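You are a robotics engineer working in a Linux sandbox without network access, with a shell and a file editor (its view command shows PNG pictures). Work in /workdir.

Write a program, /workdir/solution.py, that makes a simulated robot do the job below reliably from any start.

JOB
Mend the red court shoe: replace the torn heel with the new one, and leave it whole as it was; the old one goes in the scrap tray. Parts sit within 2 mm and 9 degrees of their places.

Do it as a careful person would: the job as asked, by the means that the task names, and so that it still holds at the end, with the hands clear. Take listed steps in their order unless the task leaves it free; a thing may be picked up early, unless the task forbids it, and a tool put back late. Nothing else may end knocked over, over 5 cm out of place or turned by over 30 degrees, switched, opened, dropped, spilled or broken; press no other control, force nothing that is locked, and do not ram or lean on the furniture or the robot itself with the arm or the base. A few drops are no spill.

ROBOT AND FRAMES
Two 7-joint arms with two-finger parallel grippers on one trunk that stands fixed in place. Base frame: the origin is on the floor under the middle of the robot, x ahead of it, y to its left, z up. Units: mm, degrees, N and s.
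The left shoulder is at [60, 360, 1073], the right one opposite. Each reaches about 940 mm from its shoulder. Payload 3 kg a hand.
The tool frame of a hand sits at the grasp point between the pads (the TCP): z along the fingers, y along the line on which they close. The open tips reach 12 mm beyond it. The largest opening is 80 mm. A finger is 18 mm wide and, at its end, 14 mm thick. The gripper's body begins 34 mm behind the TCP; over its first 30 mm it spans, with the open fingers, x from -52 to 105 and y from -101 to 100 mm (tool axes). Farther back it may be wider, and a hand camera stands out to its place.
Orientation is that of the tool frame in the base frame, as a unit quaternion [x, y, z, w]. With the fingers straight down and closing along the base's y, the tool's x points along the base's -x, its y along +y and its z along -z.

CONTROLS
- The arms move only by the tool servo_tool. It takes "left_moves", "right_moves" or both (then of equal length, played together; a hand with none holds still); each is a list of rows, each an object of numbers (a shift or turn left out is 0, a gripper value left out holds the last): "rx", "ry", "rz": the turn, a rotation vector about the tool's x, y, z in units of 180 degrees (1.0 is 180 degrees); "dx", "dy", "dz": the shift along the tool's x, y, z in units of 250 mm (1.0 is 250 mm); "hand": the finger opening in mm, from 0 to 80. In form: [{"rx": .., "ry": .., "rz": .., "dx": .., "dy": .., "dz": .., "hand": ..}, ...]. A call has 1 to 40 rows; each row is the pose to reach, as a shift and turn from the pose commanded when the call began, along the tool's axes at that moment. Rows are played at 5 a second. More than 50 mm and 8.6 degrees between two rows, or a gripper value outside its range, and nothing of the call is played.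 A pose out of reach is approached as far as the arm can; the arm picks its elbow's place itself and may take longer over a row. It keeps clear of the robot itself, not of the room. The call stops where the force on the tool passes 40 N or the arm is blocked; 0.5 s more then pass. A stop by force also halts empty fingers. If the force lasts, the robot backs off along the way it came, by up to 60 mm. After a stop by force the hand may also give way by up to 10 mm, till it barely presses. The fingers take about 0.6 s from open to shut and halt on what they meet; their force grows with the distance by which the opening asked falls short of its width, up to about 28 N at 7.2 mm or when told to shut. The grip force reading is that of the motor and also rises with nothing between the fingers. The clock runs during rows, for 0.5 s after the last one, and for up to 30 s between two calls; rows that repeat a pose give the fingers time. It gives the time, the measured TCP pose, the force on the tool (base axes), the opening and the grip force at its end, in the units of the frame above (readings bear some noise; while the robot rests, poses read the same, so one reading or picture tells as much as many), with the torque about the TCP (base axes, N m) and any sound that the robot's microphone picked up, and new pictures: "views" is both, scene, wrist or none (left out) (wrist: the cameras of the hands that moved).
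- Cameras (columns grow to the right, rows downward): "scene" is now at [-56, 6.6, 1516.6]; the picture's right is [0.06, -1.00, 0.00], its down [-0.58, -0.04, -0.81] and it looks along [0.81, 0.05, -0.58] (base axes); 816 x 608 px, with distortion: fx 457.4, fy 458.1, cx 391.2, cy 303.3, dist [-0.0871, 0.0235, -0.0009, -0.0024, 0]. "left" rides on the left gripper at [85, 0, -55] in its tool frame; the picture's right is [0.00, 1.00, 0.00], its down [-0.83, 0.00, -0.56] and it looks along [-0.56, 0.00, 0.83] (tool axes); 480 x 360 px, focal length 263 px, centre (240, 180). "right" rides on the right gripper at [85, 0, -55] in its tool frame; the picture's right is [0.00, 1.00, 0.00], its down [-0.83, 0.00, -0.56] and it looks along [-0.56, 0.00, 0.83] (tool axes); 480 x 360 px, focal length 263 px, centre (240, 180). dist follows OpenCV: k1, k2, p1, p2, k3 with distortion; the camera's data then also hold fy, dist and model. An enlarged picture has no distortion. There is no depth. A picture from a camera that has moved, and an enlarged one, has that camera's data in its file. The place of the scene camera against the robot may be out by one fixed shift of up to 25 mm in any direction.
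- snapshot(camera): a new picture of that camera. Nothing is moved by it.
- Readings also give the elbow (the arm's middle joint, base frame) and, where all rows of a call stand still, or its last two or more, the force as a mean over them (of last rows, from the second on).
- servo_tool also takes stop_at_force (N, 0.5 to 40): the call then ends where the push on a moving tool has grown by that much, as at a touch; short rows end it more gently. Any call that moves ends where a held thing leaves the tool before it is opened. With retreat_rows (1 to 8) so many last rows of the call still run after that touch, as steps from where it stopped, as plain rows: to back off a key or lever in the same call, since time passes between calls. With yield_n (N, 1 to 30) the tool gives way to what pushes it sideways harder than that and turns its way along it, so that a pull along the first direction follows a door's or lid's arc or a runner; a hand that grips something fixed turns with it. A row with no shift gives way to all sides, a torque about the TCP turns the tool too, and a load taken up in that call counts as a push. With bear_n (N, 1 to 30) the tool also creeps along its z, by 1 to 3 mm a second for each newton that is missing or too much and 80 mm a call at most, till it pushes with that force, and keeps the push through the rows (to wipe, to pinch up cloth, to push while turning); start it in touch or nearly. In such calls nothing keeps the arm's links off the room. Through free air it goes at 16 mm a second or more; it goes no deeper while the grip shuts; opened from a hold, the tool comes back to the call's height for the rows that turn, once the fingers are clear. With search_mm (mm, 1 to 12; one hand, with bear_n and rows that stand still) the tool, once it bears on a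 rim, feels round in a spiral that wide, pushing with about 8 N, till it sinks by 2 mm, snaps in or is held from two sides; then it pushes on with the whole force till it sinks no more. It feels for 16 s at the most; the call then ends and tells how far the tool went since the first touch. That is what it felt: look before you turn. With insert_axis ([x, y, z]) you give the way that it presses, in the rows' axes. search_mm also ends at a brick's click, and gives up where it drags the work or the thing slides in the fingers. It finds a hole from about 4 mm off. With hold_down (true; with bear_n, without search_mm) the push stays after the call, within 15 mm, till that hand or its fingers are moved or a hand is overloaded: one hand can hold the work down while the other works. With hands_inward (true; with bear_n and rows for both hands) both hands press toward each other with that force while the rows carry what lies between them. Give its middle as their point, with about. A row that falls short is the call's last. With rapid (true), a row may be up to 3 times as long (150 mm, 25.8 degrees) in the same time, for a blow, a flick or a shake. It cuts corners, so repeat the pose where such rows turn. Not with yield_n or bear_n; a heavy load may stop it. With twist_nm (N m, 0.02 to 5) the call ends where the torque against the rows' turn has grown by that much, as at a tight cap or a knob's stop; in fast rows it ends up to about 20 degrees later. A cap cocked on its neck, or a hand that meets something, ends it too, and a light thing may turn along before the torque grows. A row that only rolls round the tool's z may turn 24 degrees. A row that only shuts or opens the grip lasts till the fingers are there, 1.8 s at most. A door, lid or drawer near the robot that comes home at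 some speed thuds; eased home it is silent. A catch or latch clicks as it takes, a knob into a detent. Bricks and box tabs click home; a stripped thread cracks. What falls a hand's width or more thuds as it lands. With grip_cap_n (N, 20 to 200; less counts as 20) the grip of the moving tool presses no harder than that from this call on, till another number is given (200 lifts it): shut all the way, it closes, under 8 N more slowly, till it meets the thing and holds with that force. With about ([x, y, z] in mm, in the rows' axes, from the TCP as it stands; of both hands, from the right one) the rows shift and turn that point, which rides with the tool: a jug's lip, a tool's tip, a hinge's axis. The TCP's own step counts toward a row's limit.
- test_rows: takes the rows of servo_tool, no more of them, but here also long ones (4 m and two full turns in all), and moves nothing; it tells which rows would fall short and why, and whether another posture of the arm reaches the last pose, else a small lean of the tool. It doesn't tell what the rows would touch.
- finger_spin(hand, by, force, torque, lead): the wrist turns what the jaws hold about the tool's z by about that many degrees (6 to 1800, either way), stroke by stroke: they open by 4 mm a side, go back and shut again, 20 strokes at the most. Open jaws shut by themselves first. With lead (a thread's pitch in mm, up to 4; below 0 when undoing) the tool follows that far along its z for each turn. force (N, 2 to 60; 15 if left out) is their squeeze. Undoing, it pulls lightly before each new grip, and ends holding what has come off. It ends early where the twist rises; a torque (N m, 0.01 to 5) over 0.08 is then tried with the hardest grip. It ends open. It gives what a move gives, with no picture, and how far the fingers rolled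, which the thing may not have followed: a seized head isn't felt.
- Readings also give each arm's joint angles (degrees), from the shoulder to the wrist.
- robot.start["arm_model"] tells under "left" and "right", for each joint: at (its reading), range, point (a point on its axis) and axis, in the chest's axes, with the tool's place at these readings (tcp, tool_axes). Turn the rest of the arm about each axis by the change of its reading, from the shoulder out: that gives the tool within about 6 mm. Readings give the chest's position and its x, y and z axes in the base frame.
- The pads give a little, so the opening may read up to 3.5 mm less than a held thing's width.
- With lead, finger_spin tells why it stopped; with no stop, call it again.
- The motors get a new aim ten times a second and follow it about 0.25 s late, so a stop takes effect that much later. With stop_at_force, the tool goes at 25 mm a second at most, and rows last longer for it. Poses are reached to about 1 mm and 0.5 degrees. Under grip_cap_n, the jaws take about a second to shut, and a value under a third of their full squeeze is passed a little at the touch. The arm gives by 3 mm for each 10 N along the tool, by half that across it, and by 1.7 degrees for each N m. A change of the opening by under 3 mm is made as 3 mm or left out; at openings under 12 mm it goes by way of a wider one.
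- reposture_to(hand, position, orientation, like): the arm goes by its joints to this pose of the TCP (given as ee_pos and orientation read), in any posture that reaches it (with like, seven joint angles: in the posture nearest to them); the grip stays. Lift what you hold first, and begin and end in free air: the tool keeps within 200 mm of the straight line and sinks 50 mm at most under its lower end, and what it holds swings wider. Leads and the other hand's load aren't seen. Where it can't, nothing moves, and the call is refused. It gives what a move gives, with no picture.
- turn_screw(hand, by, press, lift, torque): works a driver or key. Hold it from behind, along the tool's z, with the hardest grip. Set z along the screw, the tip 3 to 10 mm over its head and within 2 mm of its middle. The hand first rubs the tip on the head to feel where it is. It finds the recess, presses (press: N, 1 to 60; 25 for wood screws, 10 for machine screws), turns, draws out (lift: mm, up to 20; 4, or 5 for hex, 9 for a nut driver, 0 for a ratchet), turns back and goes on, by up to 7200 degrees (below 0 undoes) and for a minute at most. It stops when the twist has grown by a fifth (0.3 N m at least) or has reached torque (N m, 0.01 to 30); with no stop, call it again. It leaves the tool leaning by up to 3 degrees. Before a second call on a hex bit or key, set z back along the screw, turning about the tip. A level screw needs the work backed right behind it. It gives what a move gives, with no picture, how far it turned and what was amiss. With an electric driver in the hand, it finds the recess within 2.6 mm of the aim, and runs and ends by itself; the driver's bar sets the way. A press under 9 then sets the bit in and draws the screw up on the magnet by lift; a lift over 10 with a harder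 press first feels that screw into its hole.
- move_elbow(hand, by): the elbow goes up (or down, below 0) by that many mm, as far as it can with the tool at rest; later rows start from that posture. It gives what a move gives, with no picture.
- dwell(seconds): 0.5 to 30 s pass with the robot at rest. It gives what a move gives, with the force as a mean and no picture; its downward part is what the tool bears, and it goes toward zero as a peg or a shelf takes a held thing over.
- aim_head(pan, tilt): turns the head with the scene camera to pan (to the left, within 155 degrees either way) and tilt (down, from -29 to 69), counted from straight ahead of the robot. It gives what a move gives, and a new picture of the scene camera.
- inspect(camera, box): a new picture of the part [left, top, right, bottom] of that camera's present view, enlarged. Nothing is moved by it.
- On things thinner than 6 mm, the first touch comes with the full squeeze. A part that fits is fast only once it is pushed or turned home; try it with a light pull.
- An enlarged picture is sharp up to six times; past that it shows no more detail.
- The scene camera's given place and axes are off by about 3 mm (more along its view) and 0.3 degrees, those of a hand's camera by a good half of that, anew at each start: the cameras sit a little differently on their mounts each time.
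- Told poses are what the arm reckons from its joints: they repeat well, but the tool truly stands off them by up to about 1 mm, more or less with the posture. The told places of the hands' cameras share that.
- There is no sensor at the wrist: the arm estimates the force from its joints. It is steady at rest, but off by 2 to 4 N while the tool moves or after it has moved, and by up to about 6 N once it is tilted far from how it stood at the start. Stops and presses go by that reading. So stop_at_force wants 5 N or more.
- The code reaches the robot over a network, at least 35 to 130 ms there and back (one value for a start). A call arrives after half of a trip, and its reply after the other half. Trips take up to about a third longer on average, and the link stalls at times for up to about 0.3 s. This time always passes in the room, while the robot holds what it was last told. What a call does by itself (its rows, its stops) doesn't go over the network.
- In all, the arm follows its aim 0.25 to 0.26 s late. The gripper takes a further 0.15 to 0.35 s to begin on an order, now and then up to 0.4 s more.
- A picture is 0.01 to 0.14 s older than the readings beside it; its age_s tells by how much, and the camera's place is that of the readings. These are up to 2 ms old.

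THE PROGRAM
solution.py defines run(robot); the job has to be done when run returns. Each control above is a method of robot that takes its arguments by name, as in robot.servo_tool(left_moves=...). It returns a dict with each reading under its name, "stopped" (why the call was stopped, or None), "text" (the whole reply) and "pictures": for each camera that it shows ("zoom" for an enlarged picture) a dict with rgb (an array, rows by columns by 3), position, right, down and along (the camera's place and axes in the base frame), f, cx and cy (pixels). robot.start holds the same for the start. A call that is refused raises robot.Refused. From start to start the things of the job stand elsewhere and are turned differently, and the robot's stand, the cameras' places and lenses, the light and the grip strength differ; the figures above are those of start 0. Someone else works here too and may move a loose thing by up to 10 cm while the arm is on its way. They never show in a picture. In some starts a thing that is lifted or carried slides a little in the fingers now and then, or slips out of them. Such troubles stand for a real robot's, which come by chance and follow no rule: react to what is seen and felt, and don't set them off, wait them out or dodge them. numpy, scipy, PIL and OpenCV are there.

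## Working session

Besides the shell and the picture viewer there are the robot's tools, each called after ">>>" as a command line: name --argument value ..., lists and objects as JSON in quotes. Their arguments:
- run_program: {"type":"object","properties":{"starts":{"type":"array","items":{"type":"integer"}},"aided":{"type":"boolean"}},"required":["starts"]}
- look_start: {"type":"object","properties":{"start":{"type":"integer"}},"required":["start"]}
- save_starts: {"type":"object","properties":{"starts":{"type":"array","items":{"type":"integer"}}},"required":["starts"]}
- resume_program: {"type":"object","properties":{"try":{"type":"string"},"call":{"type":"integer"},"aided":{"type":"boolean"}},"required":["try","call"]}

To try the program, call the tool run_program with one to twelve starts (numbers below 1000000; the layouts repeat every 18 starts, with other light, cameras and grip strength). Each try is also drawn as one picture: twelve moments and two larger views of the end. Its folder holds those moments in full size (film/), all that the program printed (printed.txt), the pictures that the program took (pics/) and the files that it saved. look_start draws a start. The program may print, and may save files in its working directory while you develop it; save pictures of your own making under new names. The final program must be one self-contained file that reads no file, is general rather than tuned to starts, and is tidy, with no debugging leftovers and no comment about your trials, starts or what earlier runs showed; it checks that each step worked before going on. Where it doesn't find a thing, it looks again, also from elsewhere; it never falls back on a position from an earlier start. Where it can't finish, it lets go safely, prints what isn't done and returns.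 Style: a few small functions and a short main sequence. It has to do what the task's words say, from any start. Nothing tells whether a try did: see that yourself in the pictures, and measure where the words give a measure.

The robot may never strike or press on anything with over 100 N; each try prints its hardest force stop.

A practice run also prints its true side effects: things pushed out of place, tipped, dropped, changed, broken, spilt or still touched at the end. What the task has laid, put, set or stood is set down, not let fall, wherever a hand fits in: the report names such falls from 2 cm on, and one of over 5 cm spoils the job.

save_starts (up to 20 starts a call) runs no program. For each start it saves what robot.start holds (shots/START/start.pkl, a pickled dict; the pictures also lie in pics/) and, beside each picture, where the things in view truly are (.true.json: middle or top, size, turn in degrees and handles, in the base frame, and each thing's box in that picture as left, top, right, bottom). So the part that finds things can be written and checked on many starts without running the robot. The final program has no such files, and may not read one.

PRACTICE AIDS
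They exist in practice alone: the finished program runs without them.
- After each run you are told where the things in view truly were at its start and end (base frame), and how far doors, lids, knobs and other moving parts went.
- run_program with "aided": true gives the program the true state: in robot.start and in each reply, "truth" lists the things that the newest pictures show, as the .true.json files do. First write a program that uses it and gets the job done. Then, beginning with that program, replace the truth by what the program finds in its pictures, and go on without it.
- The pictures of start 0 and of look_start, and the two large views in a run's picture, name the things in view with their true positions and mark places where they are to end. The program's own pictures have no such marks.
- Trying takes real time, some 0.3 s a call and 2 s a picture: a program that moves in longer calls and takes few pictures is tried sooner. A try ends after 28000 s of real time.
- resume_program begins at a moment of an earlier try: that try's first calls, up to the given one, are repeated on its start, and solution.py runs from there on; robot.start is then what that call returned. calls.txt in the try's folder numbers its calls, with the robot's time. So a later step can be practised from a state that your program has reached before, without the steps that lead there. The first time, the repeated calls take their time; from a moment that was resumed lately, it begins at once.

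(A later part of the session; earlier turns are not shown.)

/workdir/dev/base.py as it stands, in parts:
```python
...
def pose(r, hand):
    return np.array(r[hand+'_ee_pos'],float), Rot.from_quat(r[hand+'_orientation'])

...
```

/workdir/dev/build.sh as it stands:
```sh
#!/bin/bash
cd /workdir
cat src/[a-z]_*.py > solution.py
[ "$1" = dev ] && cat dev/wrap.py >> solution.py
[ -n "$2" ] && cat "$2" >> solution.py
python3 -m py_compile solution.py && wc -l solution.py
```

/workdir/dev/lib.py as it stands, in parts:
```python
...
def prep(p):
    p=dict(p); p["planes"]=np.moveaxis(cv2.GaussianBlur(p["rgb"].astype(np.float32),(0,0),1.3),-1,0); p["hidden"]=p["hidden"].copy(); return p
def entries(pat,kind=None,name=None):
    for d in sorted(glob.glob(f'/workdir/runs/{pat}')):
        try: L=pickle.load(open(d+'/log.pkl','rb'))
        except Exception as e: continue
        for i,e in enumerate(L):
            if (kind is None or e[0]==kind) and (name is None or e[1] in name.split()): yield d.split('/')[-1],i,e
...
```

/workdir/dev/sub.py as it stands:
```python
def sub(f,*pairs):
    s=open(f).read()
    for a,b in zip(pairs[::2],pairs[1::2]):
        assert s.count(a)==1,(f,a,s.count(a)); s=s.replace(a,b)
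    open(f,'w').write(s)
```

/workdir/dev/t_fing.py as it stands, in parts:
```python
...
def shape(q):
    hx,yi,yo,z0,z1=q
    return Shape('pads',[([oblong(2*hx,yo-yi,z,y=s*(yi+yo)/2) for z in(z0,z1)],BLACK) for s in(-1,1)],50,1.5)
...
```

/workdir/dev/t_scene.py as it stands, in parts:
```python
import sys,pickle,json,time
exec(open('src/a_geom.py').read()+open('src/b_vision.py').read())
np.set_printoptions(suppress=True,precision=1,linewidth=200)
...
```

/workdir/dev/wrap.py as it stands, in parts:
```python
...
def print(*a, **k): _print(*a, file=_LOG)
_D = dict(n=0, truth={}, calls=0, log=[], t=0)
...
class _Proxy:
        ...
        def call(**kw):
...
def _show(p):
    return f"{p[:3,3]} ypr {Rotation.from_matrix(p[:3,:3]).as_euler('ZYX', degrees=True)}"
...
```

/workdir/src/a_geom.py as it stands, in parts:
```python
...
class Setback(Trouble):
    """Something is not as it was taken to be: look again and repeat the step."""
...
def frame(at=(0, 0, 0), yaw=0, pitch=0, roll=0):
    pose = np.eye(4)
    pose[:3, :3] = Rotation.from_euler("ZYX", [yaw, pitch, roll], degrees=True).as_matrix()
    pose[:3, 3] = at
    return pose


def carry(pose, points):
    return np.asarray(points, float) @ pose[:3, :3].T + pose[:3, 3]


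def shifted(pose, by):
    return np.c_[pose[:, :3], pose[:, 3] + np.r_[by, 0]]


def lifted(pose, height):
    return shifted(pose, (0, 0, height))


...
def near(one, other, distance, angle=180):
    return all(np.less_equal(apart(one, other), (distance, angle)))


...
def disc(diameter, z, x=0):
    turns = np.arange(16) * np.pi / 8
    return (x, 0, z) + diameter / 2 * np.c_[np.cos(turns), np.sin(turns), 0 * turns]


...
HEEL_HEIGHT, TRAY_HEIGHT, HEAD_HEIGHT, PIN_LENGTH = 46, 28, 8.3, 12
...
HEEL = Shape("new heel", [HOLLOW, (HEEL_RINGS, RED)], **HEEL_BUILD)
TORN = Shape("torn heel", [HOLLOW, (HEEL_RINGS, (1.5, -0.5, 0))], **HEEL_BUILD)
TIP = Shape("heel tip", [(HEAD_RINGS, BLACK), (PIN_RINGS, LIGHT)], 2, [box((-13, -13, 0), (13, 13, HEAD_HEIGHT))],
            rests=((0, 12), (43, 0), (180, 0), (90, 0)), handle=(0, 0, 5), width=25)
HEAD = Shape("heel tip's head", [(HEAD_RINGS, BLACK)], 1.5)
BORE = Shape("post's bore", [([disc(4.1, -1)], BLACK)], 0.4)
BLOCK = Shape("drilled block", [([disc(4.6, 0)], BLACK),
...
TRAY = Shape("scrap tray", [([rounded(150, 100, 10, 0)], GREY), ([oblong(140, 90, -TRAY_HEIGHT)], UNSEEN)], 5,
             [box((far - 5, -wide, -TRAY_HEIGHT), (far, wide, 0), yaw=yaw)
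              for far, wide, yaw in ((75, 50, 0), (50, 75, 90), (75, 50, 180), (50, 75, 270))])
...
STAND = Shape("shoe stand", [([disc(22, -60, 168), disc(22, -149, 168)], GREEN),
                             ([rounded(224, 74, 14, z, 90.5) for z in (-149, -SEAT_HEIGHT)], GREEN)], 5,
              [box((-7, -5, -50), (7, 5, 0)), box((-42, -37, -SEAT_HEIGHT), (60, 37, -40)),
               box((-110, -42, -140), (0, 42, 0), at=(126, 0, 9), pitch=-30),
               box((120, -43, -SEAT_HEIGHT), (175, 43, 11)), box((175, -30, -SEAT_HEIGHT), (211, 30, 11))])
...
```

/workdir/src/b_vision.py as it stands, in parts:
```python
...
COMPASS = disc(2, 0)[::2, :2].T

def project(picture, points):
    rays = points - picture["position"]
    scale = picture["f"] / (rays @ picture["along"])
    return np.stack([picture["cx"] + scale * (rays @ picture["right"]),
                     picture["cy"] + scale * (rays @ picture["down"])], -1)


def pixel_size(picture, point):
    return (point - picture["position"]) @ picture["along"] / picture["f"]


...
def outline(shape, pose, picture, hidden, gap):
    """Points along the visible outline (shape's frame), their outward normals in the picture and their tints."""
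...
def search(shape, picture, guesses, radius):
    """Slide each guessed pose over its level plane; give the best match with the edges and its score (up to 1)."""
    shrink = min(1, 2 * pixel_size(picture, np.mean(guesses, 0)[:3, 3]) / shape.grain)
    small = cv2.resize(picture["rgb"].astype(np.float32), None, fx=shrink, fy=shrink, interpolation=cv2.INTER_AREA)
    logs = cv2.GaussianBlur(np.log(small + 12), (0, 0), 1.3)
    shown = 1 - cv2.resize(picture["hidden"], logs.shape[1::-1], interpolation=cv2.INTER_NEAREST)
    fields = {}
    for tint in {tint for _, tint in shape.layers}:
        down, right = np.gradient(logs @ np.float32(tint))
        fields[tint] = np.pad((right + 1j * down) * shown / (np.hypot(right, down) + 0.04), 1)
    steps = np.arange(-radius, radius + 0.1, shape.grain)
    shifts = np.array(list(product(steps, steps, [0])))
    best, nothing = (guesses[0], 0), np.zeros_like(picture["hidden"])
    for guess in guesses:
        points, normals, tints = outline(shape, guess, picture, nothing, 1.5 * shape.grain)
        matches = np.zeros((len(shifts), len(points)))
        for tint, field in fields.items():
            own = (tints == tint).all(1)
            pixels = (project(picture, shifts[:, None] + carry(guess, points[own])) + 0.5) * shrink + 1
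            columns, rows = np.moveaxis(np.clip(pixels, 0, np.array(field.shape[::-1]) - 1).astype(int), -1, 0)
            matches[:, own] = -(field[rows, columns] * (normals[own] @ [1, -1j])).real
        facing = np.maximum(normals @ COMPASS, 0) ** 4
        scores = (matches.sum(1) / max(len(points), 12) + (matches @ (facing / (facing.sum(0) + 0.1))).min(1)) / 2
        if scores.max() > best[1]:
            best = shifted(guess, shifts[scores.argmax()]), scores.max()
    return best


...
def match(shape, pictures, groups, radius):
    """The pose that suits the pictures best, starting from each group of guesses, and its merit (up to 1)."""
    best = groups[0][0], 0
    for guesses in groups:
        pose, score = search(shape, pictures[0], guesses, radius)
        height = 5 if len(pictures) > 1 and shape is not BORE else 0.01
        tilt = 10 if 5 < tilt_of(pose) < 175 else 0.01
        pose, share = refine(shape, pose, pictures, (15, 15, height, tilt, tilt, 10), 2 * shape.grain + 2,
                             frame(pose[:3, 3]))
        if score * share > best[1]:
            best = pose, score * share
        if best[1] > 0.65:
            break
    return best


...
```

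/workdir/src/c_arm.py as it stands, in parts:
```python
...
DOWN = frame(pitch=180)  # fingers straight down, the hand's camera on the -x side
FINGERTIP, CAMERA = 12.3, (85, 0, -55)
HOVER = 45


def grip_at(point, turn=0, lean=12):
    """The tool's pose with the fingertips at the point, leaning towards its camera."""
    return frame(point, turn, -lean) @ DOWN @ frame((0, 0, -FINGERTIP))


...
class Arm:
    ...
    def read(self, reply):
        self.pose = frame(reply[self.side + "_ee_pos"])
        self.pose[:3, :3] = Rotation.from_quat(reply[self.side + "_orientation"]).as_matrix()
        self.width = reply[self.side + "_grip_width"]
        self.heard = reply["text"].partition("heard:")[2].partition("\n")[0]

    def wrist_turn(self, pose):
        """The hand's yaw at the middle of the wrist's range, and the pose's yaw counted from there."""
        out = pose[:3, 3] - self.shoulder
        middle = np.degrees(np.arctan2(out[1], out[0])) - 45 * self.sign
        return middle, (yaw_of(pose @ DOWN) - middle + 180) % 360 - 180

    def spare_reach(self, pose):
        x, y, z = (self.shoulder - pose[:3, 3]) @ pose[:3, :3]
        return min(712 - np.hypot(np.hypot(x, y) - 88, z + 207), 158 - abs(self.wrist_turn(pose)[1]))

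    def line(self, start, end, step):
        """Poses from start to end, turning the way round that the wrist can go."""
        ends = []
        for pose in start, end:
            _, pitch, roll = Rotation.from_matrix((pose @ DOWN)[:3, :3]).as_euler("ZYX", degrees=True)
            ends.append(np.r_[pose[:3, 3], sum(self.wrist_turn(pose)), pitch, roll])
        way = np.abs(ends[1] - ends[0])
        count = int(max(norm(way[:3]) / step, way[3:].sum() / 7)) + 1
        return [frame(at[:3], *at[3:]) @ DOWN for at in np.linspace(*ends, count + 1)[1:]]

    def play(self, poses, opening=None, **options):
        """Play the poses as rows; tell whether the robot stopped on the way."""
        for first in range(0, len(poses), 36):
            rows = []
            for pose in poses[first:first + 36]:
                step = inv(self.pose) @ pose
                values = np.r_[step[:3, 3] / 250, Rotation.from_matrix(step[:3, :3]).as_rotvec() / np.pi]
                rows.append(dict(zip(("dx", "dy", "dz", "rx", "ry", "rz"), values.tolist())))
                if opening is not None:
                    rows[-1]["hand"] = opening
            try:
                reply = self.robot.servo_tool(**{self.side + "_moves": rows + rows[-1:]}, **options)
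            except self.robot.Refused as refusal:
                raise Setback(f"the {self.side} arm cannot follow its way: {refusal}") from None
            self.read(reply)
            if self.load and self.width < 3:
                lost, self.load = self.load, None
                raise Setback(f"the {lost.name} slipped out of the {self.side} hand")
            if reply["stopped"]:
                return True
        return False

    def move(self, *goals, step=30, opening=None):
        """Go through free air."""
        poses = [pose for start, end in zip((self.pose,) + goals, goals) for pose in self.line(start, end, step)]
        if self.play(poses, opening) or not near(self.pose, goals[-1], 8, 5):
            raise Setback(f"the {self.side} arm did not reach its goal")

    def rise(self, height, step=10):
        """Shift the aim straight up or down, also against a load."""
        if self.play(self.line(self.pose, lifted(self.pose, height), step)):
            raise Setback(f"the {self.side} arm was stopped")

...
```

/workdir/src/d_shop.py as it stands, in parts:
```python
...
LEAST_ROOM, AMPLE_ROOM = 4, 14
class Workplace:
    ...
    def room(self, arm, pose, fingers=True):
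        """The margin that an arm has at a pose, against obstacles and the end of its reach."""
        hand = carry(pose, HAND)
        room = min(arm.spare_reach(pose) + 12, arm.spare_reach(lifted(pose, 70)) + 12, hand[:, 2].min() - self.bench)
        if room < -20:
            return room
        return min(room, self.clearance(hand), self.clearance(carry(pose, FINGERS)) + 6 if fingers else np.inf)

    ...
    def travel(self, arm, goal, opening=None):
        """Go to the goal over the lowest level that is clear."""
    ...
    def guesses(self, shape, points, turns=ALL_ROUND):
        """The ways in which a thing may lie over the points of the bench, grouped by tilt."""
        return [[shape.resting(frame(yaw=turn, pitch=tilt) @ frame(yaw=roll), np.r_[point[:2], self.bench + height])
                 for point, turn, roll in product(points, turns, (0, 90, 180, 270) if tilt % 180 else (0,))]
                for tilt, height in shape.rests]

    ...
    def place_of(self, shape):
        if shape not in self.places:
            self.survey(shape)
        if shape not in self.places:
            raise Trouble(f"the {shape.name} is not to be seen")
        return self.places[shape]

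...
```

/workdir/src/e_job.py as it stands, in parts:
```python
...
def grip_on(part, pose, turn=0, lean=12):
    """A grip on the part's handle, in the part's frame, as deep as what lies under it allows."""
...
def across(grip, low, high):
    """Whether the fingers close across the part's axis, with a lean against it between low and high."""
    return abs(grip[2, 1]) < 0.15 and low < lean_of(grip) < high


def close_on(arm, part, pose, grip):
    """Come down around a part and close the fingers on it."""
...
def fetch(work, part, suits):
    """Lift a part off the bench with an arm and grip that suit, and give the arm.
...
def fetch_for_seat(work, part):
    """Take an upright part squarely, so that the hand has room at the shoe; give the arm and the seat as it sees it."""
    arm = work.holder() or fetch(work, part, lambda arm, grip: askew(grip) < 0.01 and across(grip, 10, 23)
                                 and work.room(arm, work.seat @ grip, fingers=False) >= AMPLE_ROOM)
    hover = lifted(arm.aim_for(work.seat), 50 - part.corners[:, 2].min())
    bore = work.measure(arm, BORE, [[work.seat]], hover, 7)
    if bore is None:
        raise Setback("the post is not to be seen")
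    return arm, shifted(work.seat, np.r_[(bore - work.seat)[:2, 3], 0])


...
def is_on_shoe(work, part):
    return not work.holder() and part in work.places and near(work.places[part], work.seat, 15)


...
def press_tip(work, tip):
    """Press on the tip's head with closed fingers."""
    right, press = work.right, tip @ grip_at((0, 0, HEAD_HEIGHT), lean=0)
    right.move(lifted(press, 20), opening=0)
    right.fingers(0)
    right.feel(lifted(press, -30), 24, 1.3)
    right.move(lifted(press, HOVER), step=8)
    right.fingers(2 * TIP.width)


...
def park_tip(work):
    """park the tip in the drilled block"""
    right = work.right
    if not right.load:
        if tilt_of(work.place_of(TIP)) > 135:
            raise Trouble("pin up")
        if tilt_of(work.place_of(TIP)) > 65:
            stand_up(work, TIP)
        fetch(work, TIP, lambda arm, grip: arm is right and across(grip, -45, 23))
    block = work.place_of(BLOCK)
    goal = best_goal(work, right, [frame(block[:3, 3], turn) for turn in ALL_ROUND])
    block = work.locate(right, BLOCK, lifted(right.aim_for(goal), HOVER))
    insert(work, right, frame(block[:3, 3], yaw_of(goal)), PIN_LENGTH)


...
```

```bash
cd /workdir; cat > /tmp/e.py <<'E'
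exec(open('dev/sub.py').read())
sub('src/a_geom.py','disc(4.1, -1)','disc(4.1, -0.3)')
s=open('src/b_vision.py').read()
a=s.index('def project('); b=s.index('def pixel_size')
s=s[:a]+'''def lens(picture):
    """The matrix that takes a ray to its pixel, times its depth."""
    return np.array([picture["f"] * picture["right"] + picture["cx"] * picture["along"],
                     picture["f"] * picture["down"] + picture["cy"] * picture["along"], picture["along"]])


def project(picture, points):
    pixels = (points - picture["position"]) @ lens(picture).T
    return pixels[..., :2] / pixels[..., 2:]


'''+s[b:]
a=s.index('    fields = {}\n'); b=s.index('        facing = ')
s=s[:a]+'''    fields = {}
    for tint in {tint for _, tint in shape.layers}:
        slopes = np.dstack(np.gradient(logs @ np.float32(tint))[::-1])
        fields[tint] = -slopes * (shown / (norm(slopes, axis=2) + 0.04))[..., None]
    steps = np.arange(-radius, radius + 0.1, shape.grain)
    shifts = np.array(list(product(steps, steps, [0])))
    small_lens = np.array([[shrink, 0, shrink / 2 - 0.5], [0, shrink, shrink / 2 - 0.5], [0, 0, 1]]) @ lens(picture)
    moves = np.float32(small_lens @ shifts.T)[:, None]
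    best, nothing = (guesses[0], 0), np.zeros_like(picture["hidden"])
    for guess in guesses:
        points, normals, tints = outline(shape, guess, picture, nothing, 1.5 * shape.grain)
        rays = np.float32(small_lens @ (carry(guess, points) - picture["position"]).T)[..., None]
        matches = np.zeros((len(points), len(shifts)), np.float32)
        for tint in {tuple(tint) for tint in tints}:
            own = (tints == tint).all(1)
            columns, rows, depths = rays[:, own] + moves
            falls = cv2.remap(fields[tint], columns / depths, rows / depths, cv2.INTER_NEAREST)
            matches[own] = (falls @ np.float32(normals[own, :, None]))[..., 0]
'''+s[b:]
open('src/b_vision.py','w').write(s)
sub('src/b_vision.py',
'''        facing = np.maximum(normals @ COMPASS, 0) ** 4
        scores = (matches.sum(1) / max(len(points), 12) + (matches @ (facing / (facing.sum(0) + 0.1))).min(1)) / 2''',
'''        facing = np.float32(np.maximum(normals @ COMPASS, 0) ** 4)
        weakest_side = ((facing / (facing.sum(0) + 0.1)).T @ matches).min(0)
        scores = (matches.sum(0) / max(len(points), 12) + weakest_side) / 2''',
'height = 5 if len(pictures) > 1 and shape is not BORE else 0.01','height = shape.grain if len(pictures) > 1 else 0.01')
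sub('src/c_arm.py',
'''        self.width = reply[self.side + "_grip_width"]
''','''        self.width, self.joints = reply[self.side + "_grip_width"], reply[self.side + "_joint angles"]
''',
'''        self.heard = reply["text"].partition("heard:")[2].partition("\\n")[0]
''','',
'''    def spare_reach(self, pose):
        x, y, z = (self.shoulder - pose[:3, 3]) @ pose[:3, :3]
        return min(712 - np.hypot(np.hypot(x, y) - 88, z + 207), 158 - abs(self.wrist_turn(pose)[1]))
''','''    def stretch_left(self, pose):
        x, y, z = (self.shoulder - pose[:3, 3]) @ pose[:3, :3]
        return STRETCH - np.hypot(np.hypot(x, y) - WRIST_OFFSET, z + WRIST_HEIGHT)

    def spare_reach(self, pose):
        return min(self.stretch_left(pose), 158 - abs(self.wrist_turn(pose)[1]))

    def drawn_in(self, pose, margin=0):
        """The pose, shifted towards the shoulder till the margin is left to the arm's stretch."""
        way = self.shoulder - carry(pose, (0, 0, -WRIST_HEIGHT))
        return shifted(pose, max(0, margin - self.stretch_left(pose)) * way / norm(way))
''',
'''        return [frame(at[:3], *at[3:]) @ DOWN for at in''','''        return [self.drawn_in(frame(at[:3], *at[3:]) @ DOWN) for at in''',
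'''        if self.play(poses, opening) or not near(self.pose, goals[-1], 8, 5):
            raise Setback(f"the {self.side} arm did not reach its goal")
''','''        if self.play(poses, opening) or not near(self.pose, poses[-1], 8, 5):
            if self.joints[3] < 30:
                self.bend_elbow()
            raise Setback(f"the {self.side} arm did not reach its goal")

    def bend_elbow(self):
        """Free an arm whose elbow has gone past straight."""
        goal = self.drawn_in(lifted(self.pose, 20), 12)
        self.call("reposture_to", hand=self.side, position=goal[:3, 3].tolist(),
                  orientation=Rotation.from_matrix(goal[:3, :3]).as_quat().tolist(),
                  like=[*self.joints[:3], 55, *self.joints[4:]])
''',
'''            try:
                reply = self.robot.servo_tool(**{self.side + "_moves": rows + rows[-1:]}, **options)
            except self.robot.Refused as refusal:
                raise Setback(f"the {self.side} arm cannot follow its way: {refusal}") from None
            self.read(reply)
            if self.load and self.width < 3:
                lost, self.load = self.load, None
                raise Setback(f"the {lost.name} slipped out of the {self.side} hand")
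            if reply["stopped"]:
                return True
''','''            if self.call("servo_tool", **{self.side + "_moves": rows + rows[-1:]}, **options)["stopped"]:
                return True
''',
'''    def wrist_turn(''','''    def call(self, control, **arguments):
        """Use a control that moves the arm, and check that the load is still held."""
        try:
            reply = getattr(self.robot, control)(**arguments)
        except self.robot.Refused as refusal:
            raise Setback(f"the {self.side} arm cannot follow its way: {refusal}") from None
        self.read(reply)
        if self.load and self.width < 3:
            lost, self.load = self.load, None
            raise Setback(f"the {lost.name} slipped out of the {self.side} hand")
        return reply

    def wrist_turn(''',
'HOVER = 45\n','STRETCH, WRIST_HEIGHT, WRIST_OFFSET = 712, 207, 88  # shoulder to wrist; wrist behind and beside the TCP\nHOVER = 45\n')
sub('src/d_shop.py','arm.spare_reach(pose) + 12, arm.spare_reach(lifted(pose, 70)) + 12,','arm.spare_reach(pose) + 4, arm.spare_reach(lifted(pose, 60)) + 8,')
sub('src/e_job.py','fingers=False) >= AMPLE_ROOM)','fingers=False) >= 2 * LEAST_ROOM)',
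'tip @ grip_at((0, 0, HEAD_HEIGHT), lean=0)','tip @ grip_at((7, 0, HEAD_HEIGHT))',
'''    if not right.load:
        fetch(work, TORN, lambda arm, grip: arm is right and across(grip, -100, 100))
''','''    if is_on_shoe(work, TORN):
        work.handled, grip = TORN, grip_on(TORN, work.seat)
        work.travel(right, lifted(work.seat @ grip, HOVER))
        close_on(right, TORN, work.places.pop(TORN), grip)
        work.places[TORN] = work.seat
        right.rise(HEEL_HEIGHT + 20, 6)
    elif not right.load:
        if all(np.abs(carry(inv(work.places[TRAY]) @ work.place_of(TORN), TORN.middle)) < (70, 45, 20)):
            return
        fetch(work, TORN, lambda arm, grip: arm is right and across(grip, -100, 100))
''')
E
python3 /tmp/e.py; cat > /tmp/t.py <<'E'
exec(open('/workdir/dev/lib.py').read())
for d,i,e in entries('025*38','match'):
    pics=[prep(p) for p in e[2]]; t=time.time(); p,m=match(globals()[e[1]],pics,e[3],e[4])
    print(e[1],e[4],'%.2f %.2f'%(e[6],m),(p-e[5])[:3,3],'%.1fs'%(time.time()-t))
for d,i,e in list(entries('019*','match','TIP'))[5:6]:
    pics=[prep(p) for p in e[2]]; t=time.time(); p,m=match(globals()[e[1]],pics,e[3],e[4]); print(e[4],m,time.time()-t)
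E
python3 /tmp/t.py
```

```text
STAND 100 0.43 0.03 [ -97.4 -131.8   -0. ] 0.5s
LEAFLET 36 0.14 0.14 [-0. -0.  0.] 0.0s
BLOCK 100 0.53 0.53 [0. 0. 0.] 0.4s
TRAY 100 0.23 0.23 [-0.  0.  0.] 0.2s
HEEL 100 0.50 0.50 [ 0. -0. -0.] 1.8s
TRAY 100 0.16 0.16 [-0.1 -0.  -0. ] 0.1s
TRAY 100 0.06 0.06 [-0.  -0.3  0. ] 0.1s
TRAY 100 0.05 0.05 [-0. -0.  0.] 0.1s
TRAY 100 0.62 0.62 [-0.  0.  0.] 0.1s
HEAD 45 0.76 0.76 [-0.  0. -0.] 0.0s
HEAD 6 0.75 0.75 [-0.  0. -0.] 0.0s
BLOCK 30 0.64 0.64 [ 0.  0. -0.] 0.1s
TORN 30 0.32 0.32 [ 0.  0. -0.] 0.3s
TRAY 30 0.46 0.46 [ 0. -0.  0.] 0.1s
HEEL 30 0.03 0.03 [ 2.   1.8 -1.5] 0.4s
HEEL 100 0.77 0.77 [ 0. -0.  0.] 0.3s
HEEL 30 0.80 0.80 [ 0.  0. -0.] 0.1s
BORE 7 0.88 0.88 [-1.1  0.4  0.7] 0.0s
HEEL 30 0.60 0.60 [-0.  0.  0.] 0.3s
TIP 30 0.49 0.49 [-0.  0.  0.] 0.5s
BORE 7 0.89 0.89 [ 0.1 -0.4 -0.2] 0.0s
HEAD 6 0.55 0.55 [ 0. -0.  0.] 0.1s
HEAD 6 0.74 0.74 [-0.  0. -0.] 0.1s
100 0.2406393748409343 3.775560140609741
```

```bash
cd /workdir; cat > dev/drop.py <<'E'

import random
_MODES = "@MODES@"
_play = Arm.play
def _pick(arm):
    if "mode" not in _D:
        rnd = random.Random(int(1e3 * norm(arm.first_pose[:3, 3]))); _D["mode"] = rnd.choice(_MODES); _D["left"] = rnd.uniform(*{"A": (35, 330), "B": (55, 330), "C": (20, 500), "D": (20, 350)}[_D["mode"]])
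        print("MODE", _D["mode"], _D["left"])
    fitted = HEEL in _D["work"].places and near(_D["work"].places[HEEL], _D["work"].seat, 15) if STAND in _D["work"].places else False
    return {"A": arm.load is TIP and not fitted, "B": arm.load is TORN, "C": arm.load is HEEL, "D": arm.load is TIP and fitted}[_D["mode"]]
def _play2(self, poses, opening=None, **options):
    if _pick(self) and _D["left"] > 0 and not options:
        last = self.pose
        for i, p in enumerate(poses):
            _D["left"] -= norm((p - last)[:3, 3]); last = p
            if _D["left"] <= 0:
                _play(self, poses[:i + 1]); print("   DROP at", _show(self.pose @ DOWN))
                _play(self, [self.pose] * 3, self.width + 14); _play(self, [self.pose] * 4, 0)
                return False
    return _play(self, poses, opening, **options)
Arm.play = _play2
E
cat > dev/mk.sh <<'E'
#!/bin/bash
sed "s/@MODES@/$1/" /workdir/dev/drop.py > /tmp/drop.py; /workdir/dev/build.sh dev /tmp/drop.py
E
chmod +x dev/mk.sh; cat > dev/sum.py <<'E'
import sys,glob,re
for d in sorted(glob.glob(f'runs/{sys.argv[1]}_*'),key=lambda s:int(s.split('start')[1])):
    L=open(d+'/log.txt').read().split('\n'); out=[]; step=''
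    for l in L:
        if l.startswith('== ') and l.split()[1] not in('close_on','insert','set_down'): step=l.split()[1][:9]
        if '!!' in l:
            t=f"{step}:{re.sub('(Setback|the) ','',l.strip()[3:])[:40]}"
            if out and out[-1].rstrip('+')==t: out[-1]+='+'
            else: out.append(t)
        if 'MOVED' in l:
            t='MV '+l.split()[2]+' '+re.sub(r'\.0','',l.split('->')[1].split(' ',2)[2])
            if out and out[-1].startswith('MV'): out[-1]=t
            else: out.append(t)
        if l.startswith('MODE'): out.append(l[5:6])
        if 'Traceback' in l: out.append('TRACEBACK')
    print(d.split('start')[1], 'OK ' if 'mended' in L[-3] else 'BAD', L[-2].split()[-1], 'picks',sum('== close_on' in l for l in L),'pokes',sum((' g5 ' in l or ' g8 ' in l) and 'stopped' in l for l in L),'snap',sum('snap' in l for l in L),'|',' ; '.join(out)[:int(sys.argv[2]) if len(sys.argv)>2 else 500])
E
cat > dev/show.sh <<'E'
#!/bin/bash
# show.sh RUN FROM_PATTERN N
sed -n "/$2/,\$p" /workdir/runs/$1/log.txt | grep -v '^Trying\| n[235] g \|^  File' | sed -e 's/stopped in row.*force on.*/STOP/' -e 's/F \[.*\] w/w/' -e 's/  */ /g' -e 's/\[ /[/g' | cut -c1-170 | head -${3:-50}
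E
chmod +x dev/show.sh; dev/mk.sh ABCD
```

```text
1052 solution.py
```

>>> run_program --starts '[37,41,44,45,46,47,48,49,50,51]' --aided true

```text
start 37: the program ran to its end; ended at 239 s after 116 calls; force stops 0; side effects: none; picture: runs/028_start37/film.png
truly, at the start (base frame, mm): new heel middle [719.0, 233.0, 873.0], turned -90.0 degrees; small heel tip middle [761.0, -27.0, 1006.0], turned 90.0 degrees; torn heel middle [761.0, -26.0, 984.0], turned 90.0 degrees; scrap tray top [731.0, -136.0, 854.0], turned -87.0 degrees; scrap tray middle [731.0, -136.0, 864.0], turned -87.0 degrees; red court shoe middle [762.0, 65.0, 945.0], turned 90.0 degrees; drilled block middle [656.0, 93.0, 862.0], turned -93.0 degrees
truly, at the end (base frame, mm): new heel middle [760.0, -27.0, 984.0], turned 90.0 degrees; small heel tip middle [686.0, 55.0, 858.0], turned 160.0 degrees; torn heel middle [731.0, -136.0, 877.0], turned 91.0 degrees; scrap tray top [731.0, -136.0, 854.0], turned -87.0 degrees
truly, parts that move: top stock chest drawer slides from 0 (shut) to 343 (open) mm: 0 at the start, 0 to 0 on the way, 0 at the end; second stock chest drawer slides from 0 (shut) to 343 (open) mm: 0 at the start, 0 to 0 on the way, 0 at the end

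start 41: the program ran to its end; ended at 247 s after 126 calls; force stops 0; side effects: re worn on the floor; re worn was dropped, not set down; picture: runs/028_start41/film.png
truly, at the start (base frame, mm): new heel middle [729.0, 179.0, 873.0], turned -50.0 degrees; small heel tip middle [711.0, -176.0, 1006.0], turned 90.0 degrees; torn heel middle [711.0, -176.0, 984.0], turned 90.0 degrees; scrap tray top [643.0, -291.0, 854.0], turned -95.0 degrees; red court shoe middle [712.0, -85.0, 945.0], turned 90.0 degrees; scrap tray middle [643.0, -291.0, 864.0], turned -95.0 degrees; drilled block middle [598.0, -150.0, 862.0], turned -73.0 degrees
truly, at the end (base frame, mm): new heel middle [712.0, -176.0, 984.0], turned 91.0 degrees; small heel tip middle [712.0, -176.0, 1006.0], turned 88.0 degrees; torn heel middle [291.0, 32.0, 19.0], turned 1.0 degrees; scrap tray top [643.0, -291.0, 854.0], turned -95.0 degrees; scrap tray middle [643.0, -291.0, 864.0], turned -95.0 degrees; drilled block middle [598.0, -149.0, 862.0], turned -72.0 degrees
truly, parts that move: top stock chest drawer slides from 0 (shut) to 343 (open) mm: 0 at the start, 0 to 0 on the way, 0 at the end; second stock chest drawer slides from 0 (shut) to 343 (open) mm: 0 at the start, 0 to 0 on the way, 0 at the end

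start 44: the program ran to its end; ended at 253 s after 131 calls; force stops 0; side effects: none; picture: runs/028_start44/film.png
truly, at the start (base frame, mm): new heel middle [608.0, 149.0, 873.0], turned 38.0 degrees; small heel tip middle [711.0, -76.0, 1006.0], turned 90.0 degrees; torn heel middle [711.0, -76.0, 984.0], turned 90.0 degrees; scrap tray top [655.0, -184.0, 854.0], turned -95.0 degrees; red court shoe middle [712.0, 15.0, 945.0], turned 90.0 degrees; drilled block middle [617.0, 20.0, 862.0], turned -116.0 degrees
truly, at the end (base frame, mm): new heel middle [710.0, -76.0, 984.0], turned 89.0 degrees; small heel tip middle [710.0, -77.0, 1006.0], turned 89.0 degrees; torn heel middle [655.0, -185.0, 877.0], turned 91.0 degrees; scrap tray top [655.0, -184.0, 854.0], turned -95.0 degrees; scrap tray middle [655.0, -184.0, 864.0], turned -95.0 degrees
truly, parts that move: top stock chest drawer slides from 0 (shut) to 343 (open) mm: 0 at the start, 0 to 0 on the way, 0 at the end; second stock chest drawer slides from 0 (shut) to 343 (open) mm: 0 at the start, 0 to 0 on the way, 0 at the end

start 45: the program ran to its end; ended at 254 s after 130 calls; force stops 0; side effects: re worn was dropped, not set down; picture: runs/028_start45/film.png
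truly, at the start (base frame, mm): new heel middle [683.0, 289.0, 873.0], turned 65.0 degrees; small heel tip middle [711.0, -27.0, 1006.0], turned 90.0 degrees; torn heel middle [711.0, -26.0, 984.0], turned 90.0 degrees; scrap tray top [637.0, -130.0, 854.0], turned -91.0 degrees; red court shoe middle [712.0, 65.0, 945.0], turned 90.0 degrees; drilled block middle [602.0, 101.0, 862.0], turned -69.0 degrees; scrap tray middle [637.0, -130.0, 864.0], turned -91.0 degrees; leaflet middle [887.0, 147.0, 983.0], turned -93.0 degrees
truly, at the end (base frame, mm): new heel middle [712.0, -26.0, 984.0], turned 90.0 degrees; small heel tip middle [712.0, -27.0, 1006.0], turned 89.0 degrees; torn heel middle [591.0, -153.0, 880.0], turned 35.0 degrees; scrap tray top [637.0, -131.0, 854.0], turned -90.0 degrees
truly, parts that move: top stock chest drawer slides from 0 (shut) to 343 (open) mm: 0 at the start, 0 to 0 on the way, 0 at the end; second stock chest drawer slides from 0 (shut) to 343 (open) mm: 0 at the start, 0 to 0 on the way, 0 at the end

start 46: the program ran to its end; ended at 442 s after 185 calls; force stops 0; side effects: none; picture: runs/028_start46/film.png
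truly, at the start (base frame, mm): new heel middle [693.0, 215.0, 873.0], turned 75.0 degrees; small heel tip middle [761.0, -77.0, 1006.0], turned 90.0 degrees; torn heel middle [761.0, -76.0, 984.0], turned 90.0 degrees; scrap tray top [724.0, -190.0, 854.0], turned -94.0 degrees; red court shoe middle [762.0, 15.0, 945.0], turned 90.0 degrees
truly, at the end (base frame, mm): new heel middle [693.0, 215.0, 873.0], turned 75.0 degrees; small heel tip middle [819.0, 49.0, 858.0], turned 55.0 degrees; torn heel middle [761.0, -76.0, 984.0], turned 90.0 degrees; scrap tray top [724.0, -190.0, 854.0], turned -94.0 degrees
truly, parts that move: top stock chest drawer slides from 0 (shut) to 343 (open) mm: 0 at the start, 0 to 0 on the way, 0 at the end

start 47: the program ran to its end; ended at 801 s after 323 calls; force stops 0; side effects: none; picture: runs/028_start47/film.png
truly, at the start (base frame, mm): new heel middle [719.0, 189.0, 873.0], turned 87.0 degrees; small heel tip middle [761.0, -77.0, 1006.0], turned 90.0 degrees; torn heel middle [761.0, -76.0, 984.0], turned 90.0 degrees; scrap tray top [722.0, -192.0, 854.0], turned -96.0 degrees; red court shoe middle [762.0, 15.0, 945.0], turned 90.0 degrees; drilled block middle [667.0, 3.0, 862.0], turned -89.0 degrees
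truly, at the end (base frame, mm): new heel middle [760.0, -77.0, 984.0], turned 92.0 degrees; small heel tip middle [754.0, -41.0, 976.0], turned -85.0 degrees; torn heel middle [721.0, -194.0, 877.0], turned 89.0 degrees; scrap tray top [722.0, -192.0, 854.0], turned -96.0 degrees
truly, parts that move: top stock chest drawer slides from 0 (shut) to 343 (open) mm: 0 at the start, 0 to 0 on the way, 0 at the end; second stock chest drawer slides from 0 (shut) to 343 (open) mm: 0 at the start, 0 to 0 on the way, 0 at the end

start 48: the program ran to its end; ended at 251 s after 130 calls; force stops 0; side effects: none; picture: runs/028_start48/film.png
truly, at the start (base frame, mm): new heel middle [710.0, 162.0, 873.0], turned 54.0 degrees; small heel tip middle [761.0, -127.0, 1006.0], turned 90.0 degrees; torn heel middle [761.0, -126.0, 984.0], turned 90.0 degrees; scrap tray top [736.0, -233.0, 854.0], turned -94.0 degrees; scrap tray middle [736.0, -233.0, 864.0], turned -94.0 degrees; red court shoe middle [762.0, -35.0, 945.0], turned 90.0 degrees; drilled block middle [649.0, -98.0, 862.0], turned -83.0 degrees
truly, at the end (base frame, mm): new heel middle [761.0, -127.0, 984.0], turned 90.0 degrees; small heel tip middle [761.0, -127.0, 1006.0], turned 89.0 degrees; torn heel middle [736.0, -234.0, 877.0], turned 90.0 degrees; scrap tray top [736.0, -233.0, 854.0], turned -94.0 degrees
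truly, parts that move: top stock chest drawer slides from 0 (shut) to 343 (open) mm: 0 at the start, 0 to 0 on the way, 0 at the end; second stock chest drawer slides from 0 (shut) to 343 (open) mm: 0 at the start, 0 to 0 on the way, 0 at the end

start 49: the program ran to its end; ended at 162 s after 90 calls; force stops 0; side effects: re heel on the floor; picture: runs/028_start49/film.png
truly, at the start (base frame, mm): new heel middle [627.0, 203.0, 873.0], turned 150.0 degrees; small heel tip middle [711.0, -77.0, 1006.0], turned 90.0 degrees; torn heel middle [711.0, -76.0, 984.0], turned 90.0 degrees; scrap tray top [675.0, -190.0, 854.0], turned -87.0 degrees; scrap tray middle [675.0, -190.0, 864.0], turned -87.0 degrees; red court shoe middle [712.0, 15.0, 945.0], turned 90.0 degrees
truly, at the end (base frame, mm): new heel middle [359.0, 113.0, 19.0], turned -161.0 degrees; small heel tip middle [613.0, 39.0, 872.0], turned 15.0 degrees; torn heel middle [675.0, -191.0, 877.0], turned 90.0 degrees; scrap tray top [675.0, -190.0, 854.0], turned -87.0 degrees; scrap tray middle [675.0, -190.0, 864.0], turned -87.0 degrees
truly, parts that move: top stock chest drawer slides from 0 (shut) to 343 (open) mm: 0 at the start, 0 to 0 on the way, 0 at the end; second stock chest drawer slides from 0 (shut) to 343 (open) mm: 0 at the start, 0 to 0 on the way, 0 at the end

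start 50: the program ran to its end; ended at 135 s after 86 calls; force stops 0; side effects: none; picture: runs/028_start50/film.png
truly, at the start (base frame, mm): new heel middle [678.0, 218.0, 873.0], turned -96.0 degrees; small heel tip middle [711.0, -77.0, 1006.0], turned 90.0 degrees; torn heel middle [711.0, -76.0, 984.0], turned 90.0 degrees; scrap tray top [670.0, -181.0, 854.0], turned -87.0 degrees; red court shoe middle [712.0, 15.0, 945.0], turned 90.0 degrees
truly, at the end (base frame, mm): new heel middle [678.0, 218.0, 873.0], turned -96.0 degrees; small heel tip middle [624.0, -50.0, 857.0], turned 26.0 degrees; torn heel middle [711.0, -76.0, 984.0], turned 90.0 degrees; scrap tray top [670.0, -181.0, 854.0], turned -87.0 degrees; scrap tray middle [670.0, -181.0, 864.0], turned -87.0 degrees
truly, parts that move: top stock chest drawer slides from 0 (shut) to 343 (open) mm: 0 at the start, 0 to 0 on the way, 0 at the end; second stock chest drawer slides from 0 (shut) to 343 (open) mm: 0 at the start, 0 to 0 on the way, 0 at the end

start 51: the program ran to its end; ended at 286 s after 152 calls; force stops 0; side effects: re worn was dropped, not set down; picture: runs/028_start51/film.png
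truly, at the start (base frame, mm): new heel middle [738.0, 201.0, 873.0], turned -55.0 degrees; small heel tip middle [761.0, -77.0, 1006.0], turned 90.0 degrees; torn heel middle [761.0, -76.0, 984.0], turned 90.0 degrees; scrap tray top [703.0, -177.0, 854.0], turned -94.0 degrees; red court shoe middle [762.0, 15.0, 945.0], turned 90.0 degrees
truly, at the end (base frame, mm): new heel middle [761.0, -76.0, 984.0], turned 90.0 degrees; small heel tip middle [761.0, -77.0, 1006.0], turned 89.0 degrees; torn heel middle [736.0, -174.0, 873.0], turned 169.0 degrees; scrap tray top [701.0, -177.0, 854.0], turned -92.0 degrees
truly, parts that move: top stock chest drawer slides from 0 (shut) to 343 (open) mm: 0 at the start, 0 to 0 on the way, 0 at the end; second stock chest drawer slides from 0 (shut) to 343 (open) mm: 0 at the start, 0 to 0 on the way, 0 at the end
```

```bash
cd /workdir; python3 dev/sum.py 028 600
```

```text
37 BAD 239.3 picks 5 pokes 3 snap 0 | D ; fit_new_h:new heel is hard to get at ; fit_tip:heel tip slipped out of right hand ; fit_tip:heel tip lies otherwise than it seemed+ ; park_tip:heel tip lies otherwise than it seemed+ ; park_tip:Trouble there is no room for a hand at h
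41 OK  246.5 picks 5 pokes 3 snap 1 | B ; scrap_tor:torn heel slipped out of right hand ; scrap_tor:fingers did not get hold of torn heel
44 OK  253.2 picks 5 pokes 9 snap 1 | C ; fit_new_h:new heel slipped out of right hand ; fit_new_h:new heel lies otherwise than it seemed
45 OK  254.4 picks 5 pokes 7 snap 1 | B ; scrap_tor:torn heel slipped out of right hand ; scrap_tor:fingers did not get hold of torn heel
46 BAD 442.0 picks 2 pokes 0 snap 0 | D ; park_tip:heel tip slipped out of right hand ; park_tip:heel tip lies otherwise than it seemed+ ; park_tip:fingers did not get hold of heel tip ; park_tip:heel tip lies otherwise than it seemed ; stand_up:heel tip is not where it was ; park_tip:heel tip is not where it was ; stand_up:heel tip is not where it was++++
47 BAD 800.7 picks 5 pokes 3 snap 0 | D ; fit_new_h:new heel is hard to get at ; fit_tip:heel tip slipped out of right hand ; fit_tip:heel tip is not where it was ; stand_up:heel tip is not where it was ; park_tip:heel tip is not where it was++ ; stand_up:heel tip is not where it was+ ; park_tip:heel tip is not where it was ; fit_tip:heel tip is not where it was ; stand_up:heel tip is not where it was ; park_tip:heel tip is not where it was
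48 OK  251.2 picks 6 pokes 3 snap 1 | C ; fit_new_h:new heel is hard to get at ; fit_new_h:new heel slipped out of right hand ; fit_new_h:new heel is not where it was
49 BAD 162.4 picks 3 pokes 1 snap 0 | C ; fit_new_h:new heel slipped out of left hand ; fit_new_h:new heel is not where it was ; fit_new_h:Trouble new heel is not to be seen
50 BAD 135.0 picks 4 pokes 0 snap 0 | A ; park_tip:heel tip slipped out of right hand ; park_tip:heel tip is not where it was ; park_tip:heel tip lies otherwise than it seemed++ ; park_tip:fingers did not get hold of heel tip ; park_tip:heel tip lies otherwise than it seemed ; park_tip:fingers did not get hold of heel tip ; park_tip:heel tip lies otherwise than it seemed++ ; park_tip:fingers did not get hold of heel tip
51 OK  285.6 picks 7 pokes 6 snap 1 | B ; scrap_tor:torn heel slipped out of right hand ; scrap_tor:fingers did not get hold of torn heel ; fit_new_h:new heel is hard to get at ; fit_new_h:new heel slipped out of left hand ; fit_new_h:new heel lies otherwise than it seemed
```

```bash
cd /workdir; dev/show.sh 028_start46 '== pull_tip' 42; echo; dev/show.sh 028_start51 'hard to get' 16; grep -n -B3 'left the tool' runs/01[2-6]*/log.txt | cut -c1-170 | grep -v 'n5 g' | head -30
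```

```text
== pull_tip #12 t14
 match heel tip's head r6 merit 0.77 0s [761.1 -77. 1008. ] ypr [89.9 -0. 0. ] mid [761.1 -76.8 1012.1] truth@16 [761. -77. 1006.] y90 t0 [10, 11]
 #17 t24 l n24 g [757.1 25.7 1068.1] w 0.0 
 #19 t28 l n16 g6 [759.2 26.1 1025.3] w 0.0 STOP
== close_on #20 t30 right turn 0 lean 12 world 90 12
 #22 t34 r n13 g6 [760.5 -79.4 1022.5] w 50.0 
 #24 t40 r n17 g [761.1 -79.4 1052.6] w 24.5 ['heard: pop']
 #24 t40 HELD heel tip [1.1 0.1 16.7 0. 0. ] hand z 1053
== park_tip #25 t42
 #27 t51 r n14 g [625.7 -18.7 1024.9] w 0.0 stopped in row 11 (right hand): the held thing left the tool; the comm ['heard: thud']
 #27 t51 HELD heel tip [-165.4 -35.2 203. 50. 15. ] hand z 1025
 !! Setback the heel tip slipped out of the right hand
== park_tip #27 t51
 match heel tip r30 merit 0.24 0s [789. -56.9 995.2] ypr [84.6 0. 0. ] mid [789. -56.6 993.3] truth@31 [819. 49. 858.] y55 t45 [12, 13]
 !! Setback the heel tip lies otherwise than it seemed
== park_tip #31 t55
 match heel tip r30 merit 0.29 0s [800.3 -56.2 986.5] ypr [83.6 0. 0. ] mid [800.3 -56. 984.7] truth@35 [819. 49. 858.] y55 t45 [14, 15]
 !! Setback the heel tip lies otherwise than it seemed
== park_tip #35 t60
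 match heel tip r30 merit 0.33 0s [806. -55.8 982.4] ypr [82.8 0. 0. ] mid [806. -55.5 980.6] truth@39 [819. 49. 858.] y55 t45 [16, 17]
== close_on #39 t64 right turn -75 lean 12 world 8 12
 #41 t68 r n12 g6 [803.6 -56.4 997.4] w 49.8 
 !! Setback the fingers did not get hold of the heel tip
== park_tip #44 t74
 match heel tip r30 merit 0.23 0s [836.1 -28.3 859.3] ypr [178.3 -0.1 -92.6] mid [836. -26.4 859.4] truth@48 [819. 49. 858.] y55 t45 [18, 19]
 !! Setback the heel tip lies otherwise than it seemed
== park_tip #48 t78
== stand_up #48 t78
 match heel tip r30 merit 0.07 1s [840. -1.3 859.3] ypr [99.9 -33.5 70.8] mid [838.2 -1. 859. ] truth@52 [819. 49. 858.] y55 t45 [20, 21]
 !! Setback the heel tip is not where it was
== park_tip #52 t84
 match heel tip r100 merit 0.12 5s [604.3 -234.9 863.5] ypr [-131.3 75.6 62.2] mid [606. -235.4 863.1] truth@55 [819. 49. 858.] y55 t45 [22]
 match heel tip r100 merit 0.11 4s [665.1 -129.4 863.3] ypr [178. 3.5 -84.7] mid [664.9 -127.5 863.1] truth@57 [819. 49. 858.] y55 t45 [23]
 match heel tip r100 merit 0.12 4s [711.1 -4.9 859.4] ypr [-88.3 1.1 -41.4] mid [709.9 -5.1 858. ] truth@59 [819. 49. 858.] y55 t45 [24]
 match heel tip r100 merit 0.11 4s [619.4 426.6 859.4] ypr [-16.4 -21.2 8.1] mid [620.4 426.6 857.8] truth@61 [819. 49. 858.] y55 t45 [25]
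 match heel tip r100 merit 0.27 4s [645.3 -255.1 859.4] ypr [-173.4 20.7 -43.1] mid [645.3 -253.8 858. ] truth@63 [819. 49. 858.] y55 t45 [26]
 match heel tip r100 merit 0.13 4s [606.3 21.8 863.3] ypr [-84.6 4.3 88.4] mid [608.2 21.8 863.3] truth@65 [819. 49. 858.] y55 t45 [27]
 match heel tip r100 merit 0.09 4s [807.6 140.6 874.3] ypr [92.8 -0. -0. ] mid [807.6 140.8 872.5] truth@68 [819. 49. 858.] y55 t45 [28]
 match heel tip r100 merit 0.36 4s [702.6 459.7 859.4] ypr [-88.7 24.7 -1.6] mid [702.5 460.3 857.6] truth@70 [819. 49. 858.] y55 t45 [29]
 match heel tip r30 merit 0.08 1s [705.8 449.6 861.5] ypr [-172.9 -8.3 -128.2] mid [705.6 451. 862.6] truth@74 [819. 49. 858.] y55 t45 [30, 31]
 !! Setback the heel tip is not where it was
== park_tip #74 t148

 !! Setback the new heel is hard to get at
== fit_new_heel #87 t164
 match new heel r30 merit 0.80 0s [693.1 245.4 896.3] ypr [-45.2 0.1 -0.3] mid [693.5 244.8 873.3] truth@91 [693. 245. 873.] y-45 t0 [24, 25]
== close_on #91 t170 left turn -90 lean 21 world -135 21
 #93 t174 l n12 g6 [694. 246.3 896.3] w 58.2 
 #95 t179 HELD new heel [6.3 0.3 22. 0. 90.1] hand z 961
 #96 t182 l n26 g [711.8 172. 1078. ] w 0.0 stopped in row 10 (left hand): the held thing left the tool; the comma ['heard: thud']
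 #96 t182 HELD new heel [103.5 -17.1 177.9 5. 121.8] hand z 1078
 !! Setback the new heel slipped out of the left hand
== fit_new_heel #96 t182
 match new heel r30 merit 0.69 0s [698.7 209.1 895.9] ypr [24.4 -0. 0. ] mid [699.3 209.4 872.9] truth@100 [699. 210. 873.] y24 t0 [26, 27]
 !! Setback the new heel lies otherwise than it seemed
== fit_new_heel #100 t186
 match new heel r30 merit 0.80 0s [698.5 209.4 896.5] ypr [24.2 0. 0. ] mid [699.2 209.7 873.5] truth@104 [699. 210. 873.] y24 t0 [28, 29]
== close_on #104 t191 left turn -90 lean 21 world -66 21
 #106 t195 l n12 g6 [698.8 210.2 896. ] w 58.4 
runs/012_start7/log.txt-60-   #71 t134 HELD new heel [  7.7  -2.1  20.2   0.  134.6] hand z 940
runs/012_start7/log.txt-61- refine new heel share 0.79 [642.6 221.8 940.6] ypr [130.4  -0.8   1.6] truth@72 [638. 222. 918.] y131 t0 [20] in tool [-4.9 -0.   0.8] -> [-4.
runs/012_start7/log.txt:62:   #73 t137 l n19 g [ 644.2  172.8 1075.4] F [-0.3  1.8 -0.4] w 0.0 stopped in row 7 (left hand): the held thing left the tool; the comman ['he
--
runs/012_start8/log.txt-25-== park_tip #25 t56
runs/012_start8/log.txt-26-   #26 t61 HELD heel tip [ 4.5 -0.4 16.6  5.  -1.1] hand z 953
runs/012_start8/log.txt-27- search drilled block r30 score 0.75 [614.7  21.4 873.9] ypr [-25.9   0.   -0. ] truth@27 [617.  19. 862.] y-116 t0 
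--
runs/013_start12/log.txt-7-   #9 t16 HELD new heel [ 4.3  1.1 23.5  0.  90.2] hand z 940
runs/013_start12/log.txt-8-moving 24.0
runs/013_start12/log.txt-9-   #24 t35 HELD new heel [ 4.4  0.2 22.7  1.  89.9] hand z 941
--
runs/013_start7/log.txt-6-width 31.0
runs/013_start7/log.txt-7-   #9 t16 HELD new heel [  4.2   0.3  22.4   0.  179.6] hand z 940
runs/013_start7/log.txt-8-moving 24.5
--
runs/016_start28/log.txt-50-   #54 t110 l n2 g [687.4 214.7 915.9] F [-0.6 -0.2  0.7] w 60.2  
runs/016_start28/log.txt-51-   #55 t113 l n12 g6 [687.7 215.6 895.6] F [ 1.4 -0.2  0.6] w 60.2  
runs/016_start28/log.txt:53:   #57 t116 l n6 g [687.4 215.3 940.5] F [ 0.   0.1 -0.7] w 0.0 stopped in row 6 (left hand): the held thing left the tool; the comman 
--
runs/016_start30/log.txt-56-   #64 t125 l n2 g [705.4 165.5 915.7] F [ 1.  -0.3 -0.3] w 60.2  
runs/016_start30/log.txt-57-   #65 t128 l n11 g6 [706.7 164.9 896.2] F [0.2 0.  1.3] w 60.2  
runs/016_start30/log.txt:59:   #67 t131 l n6 g [706.1 165.3 940.4] F [ 0.4 -1.  -0.1] w 0.0 stopped in row 6 (left hand): the held thing left the tool; the comman 
```

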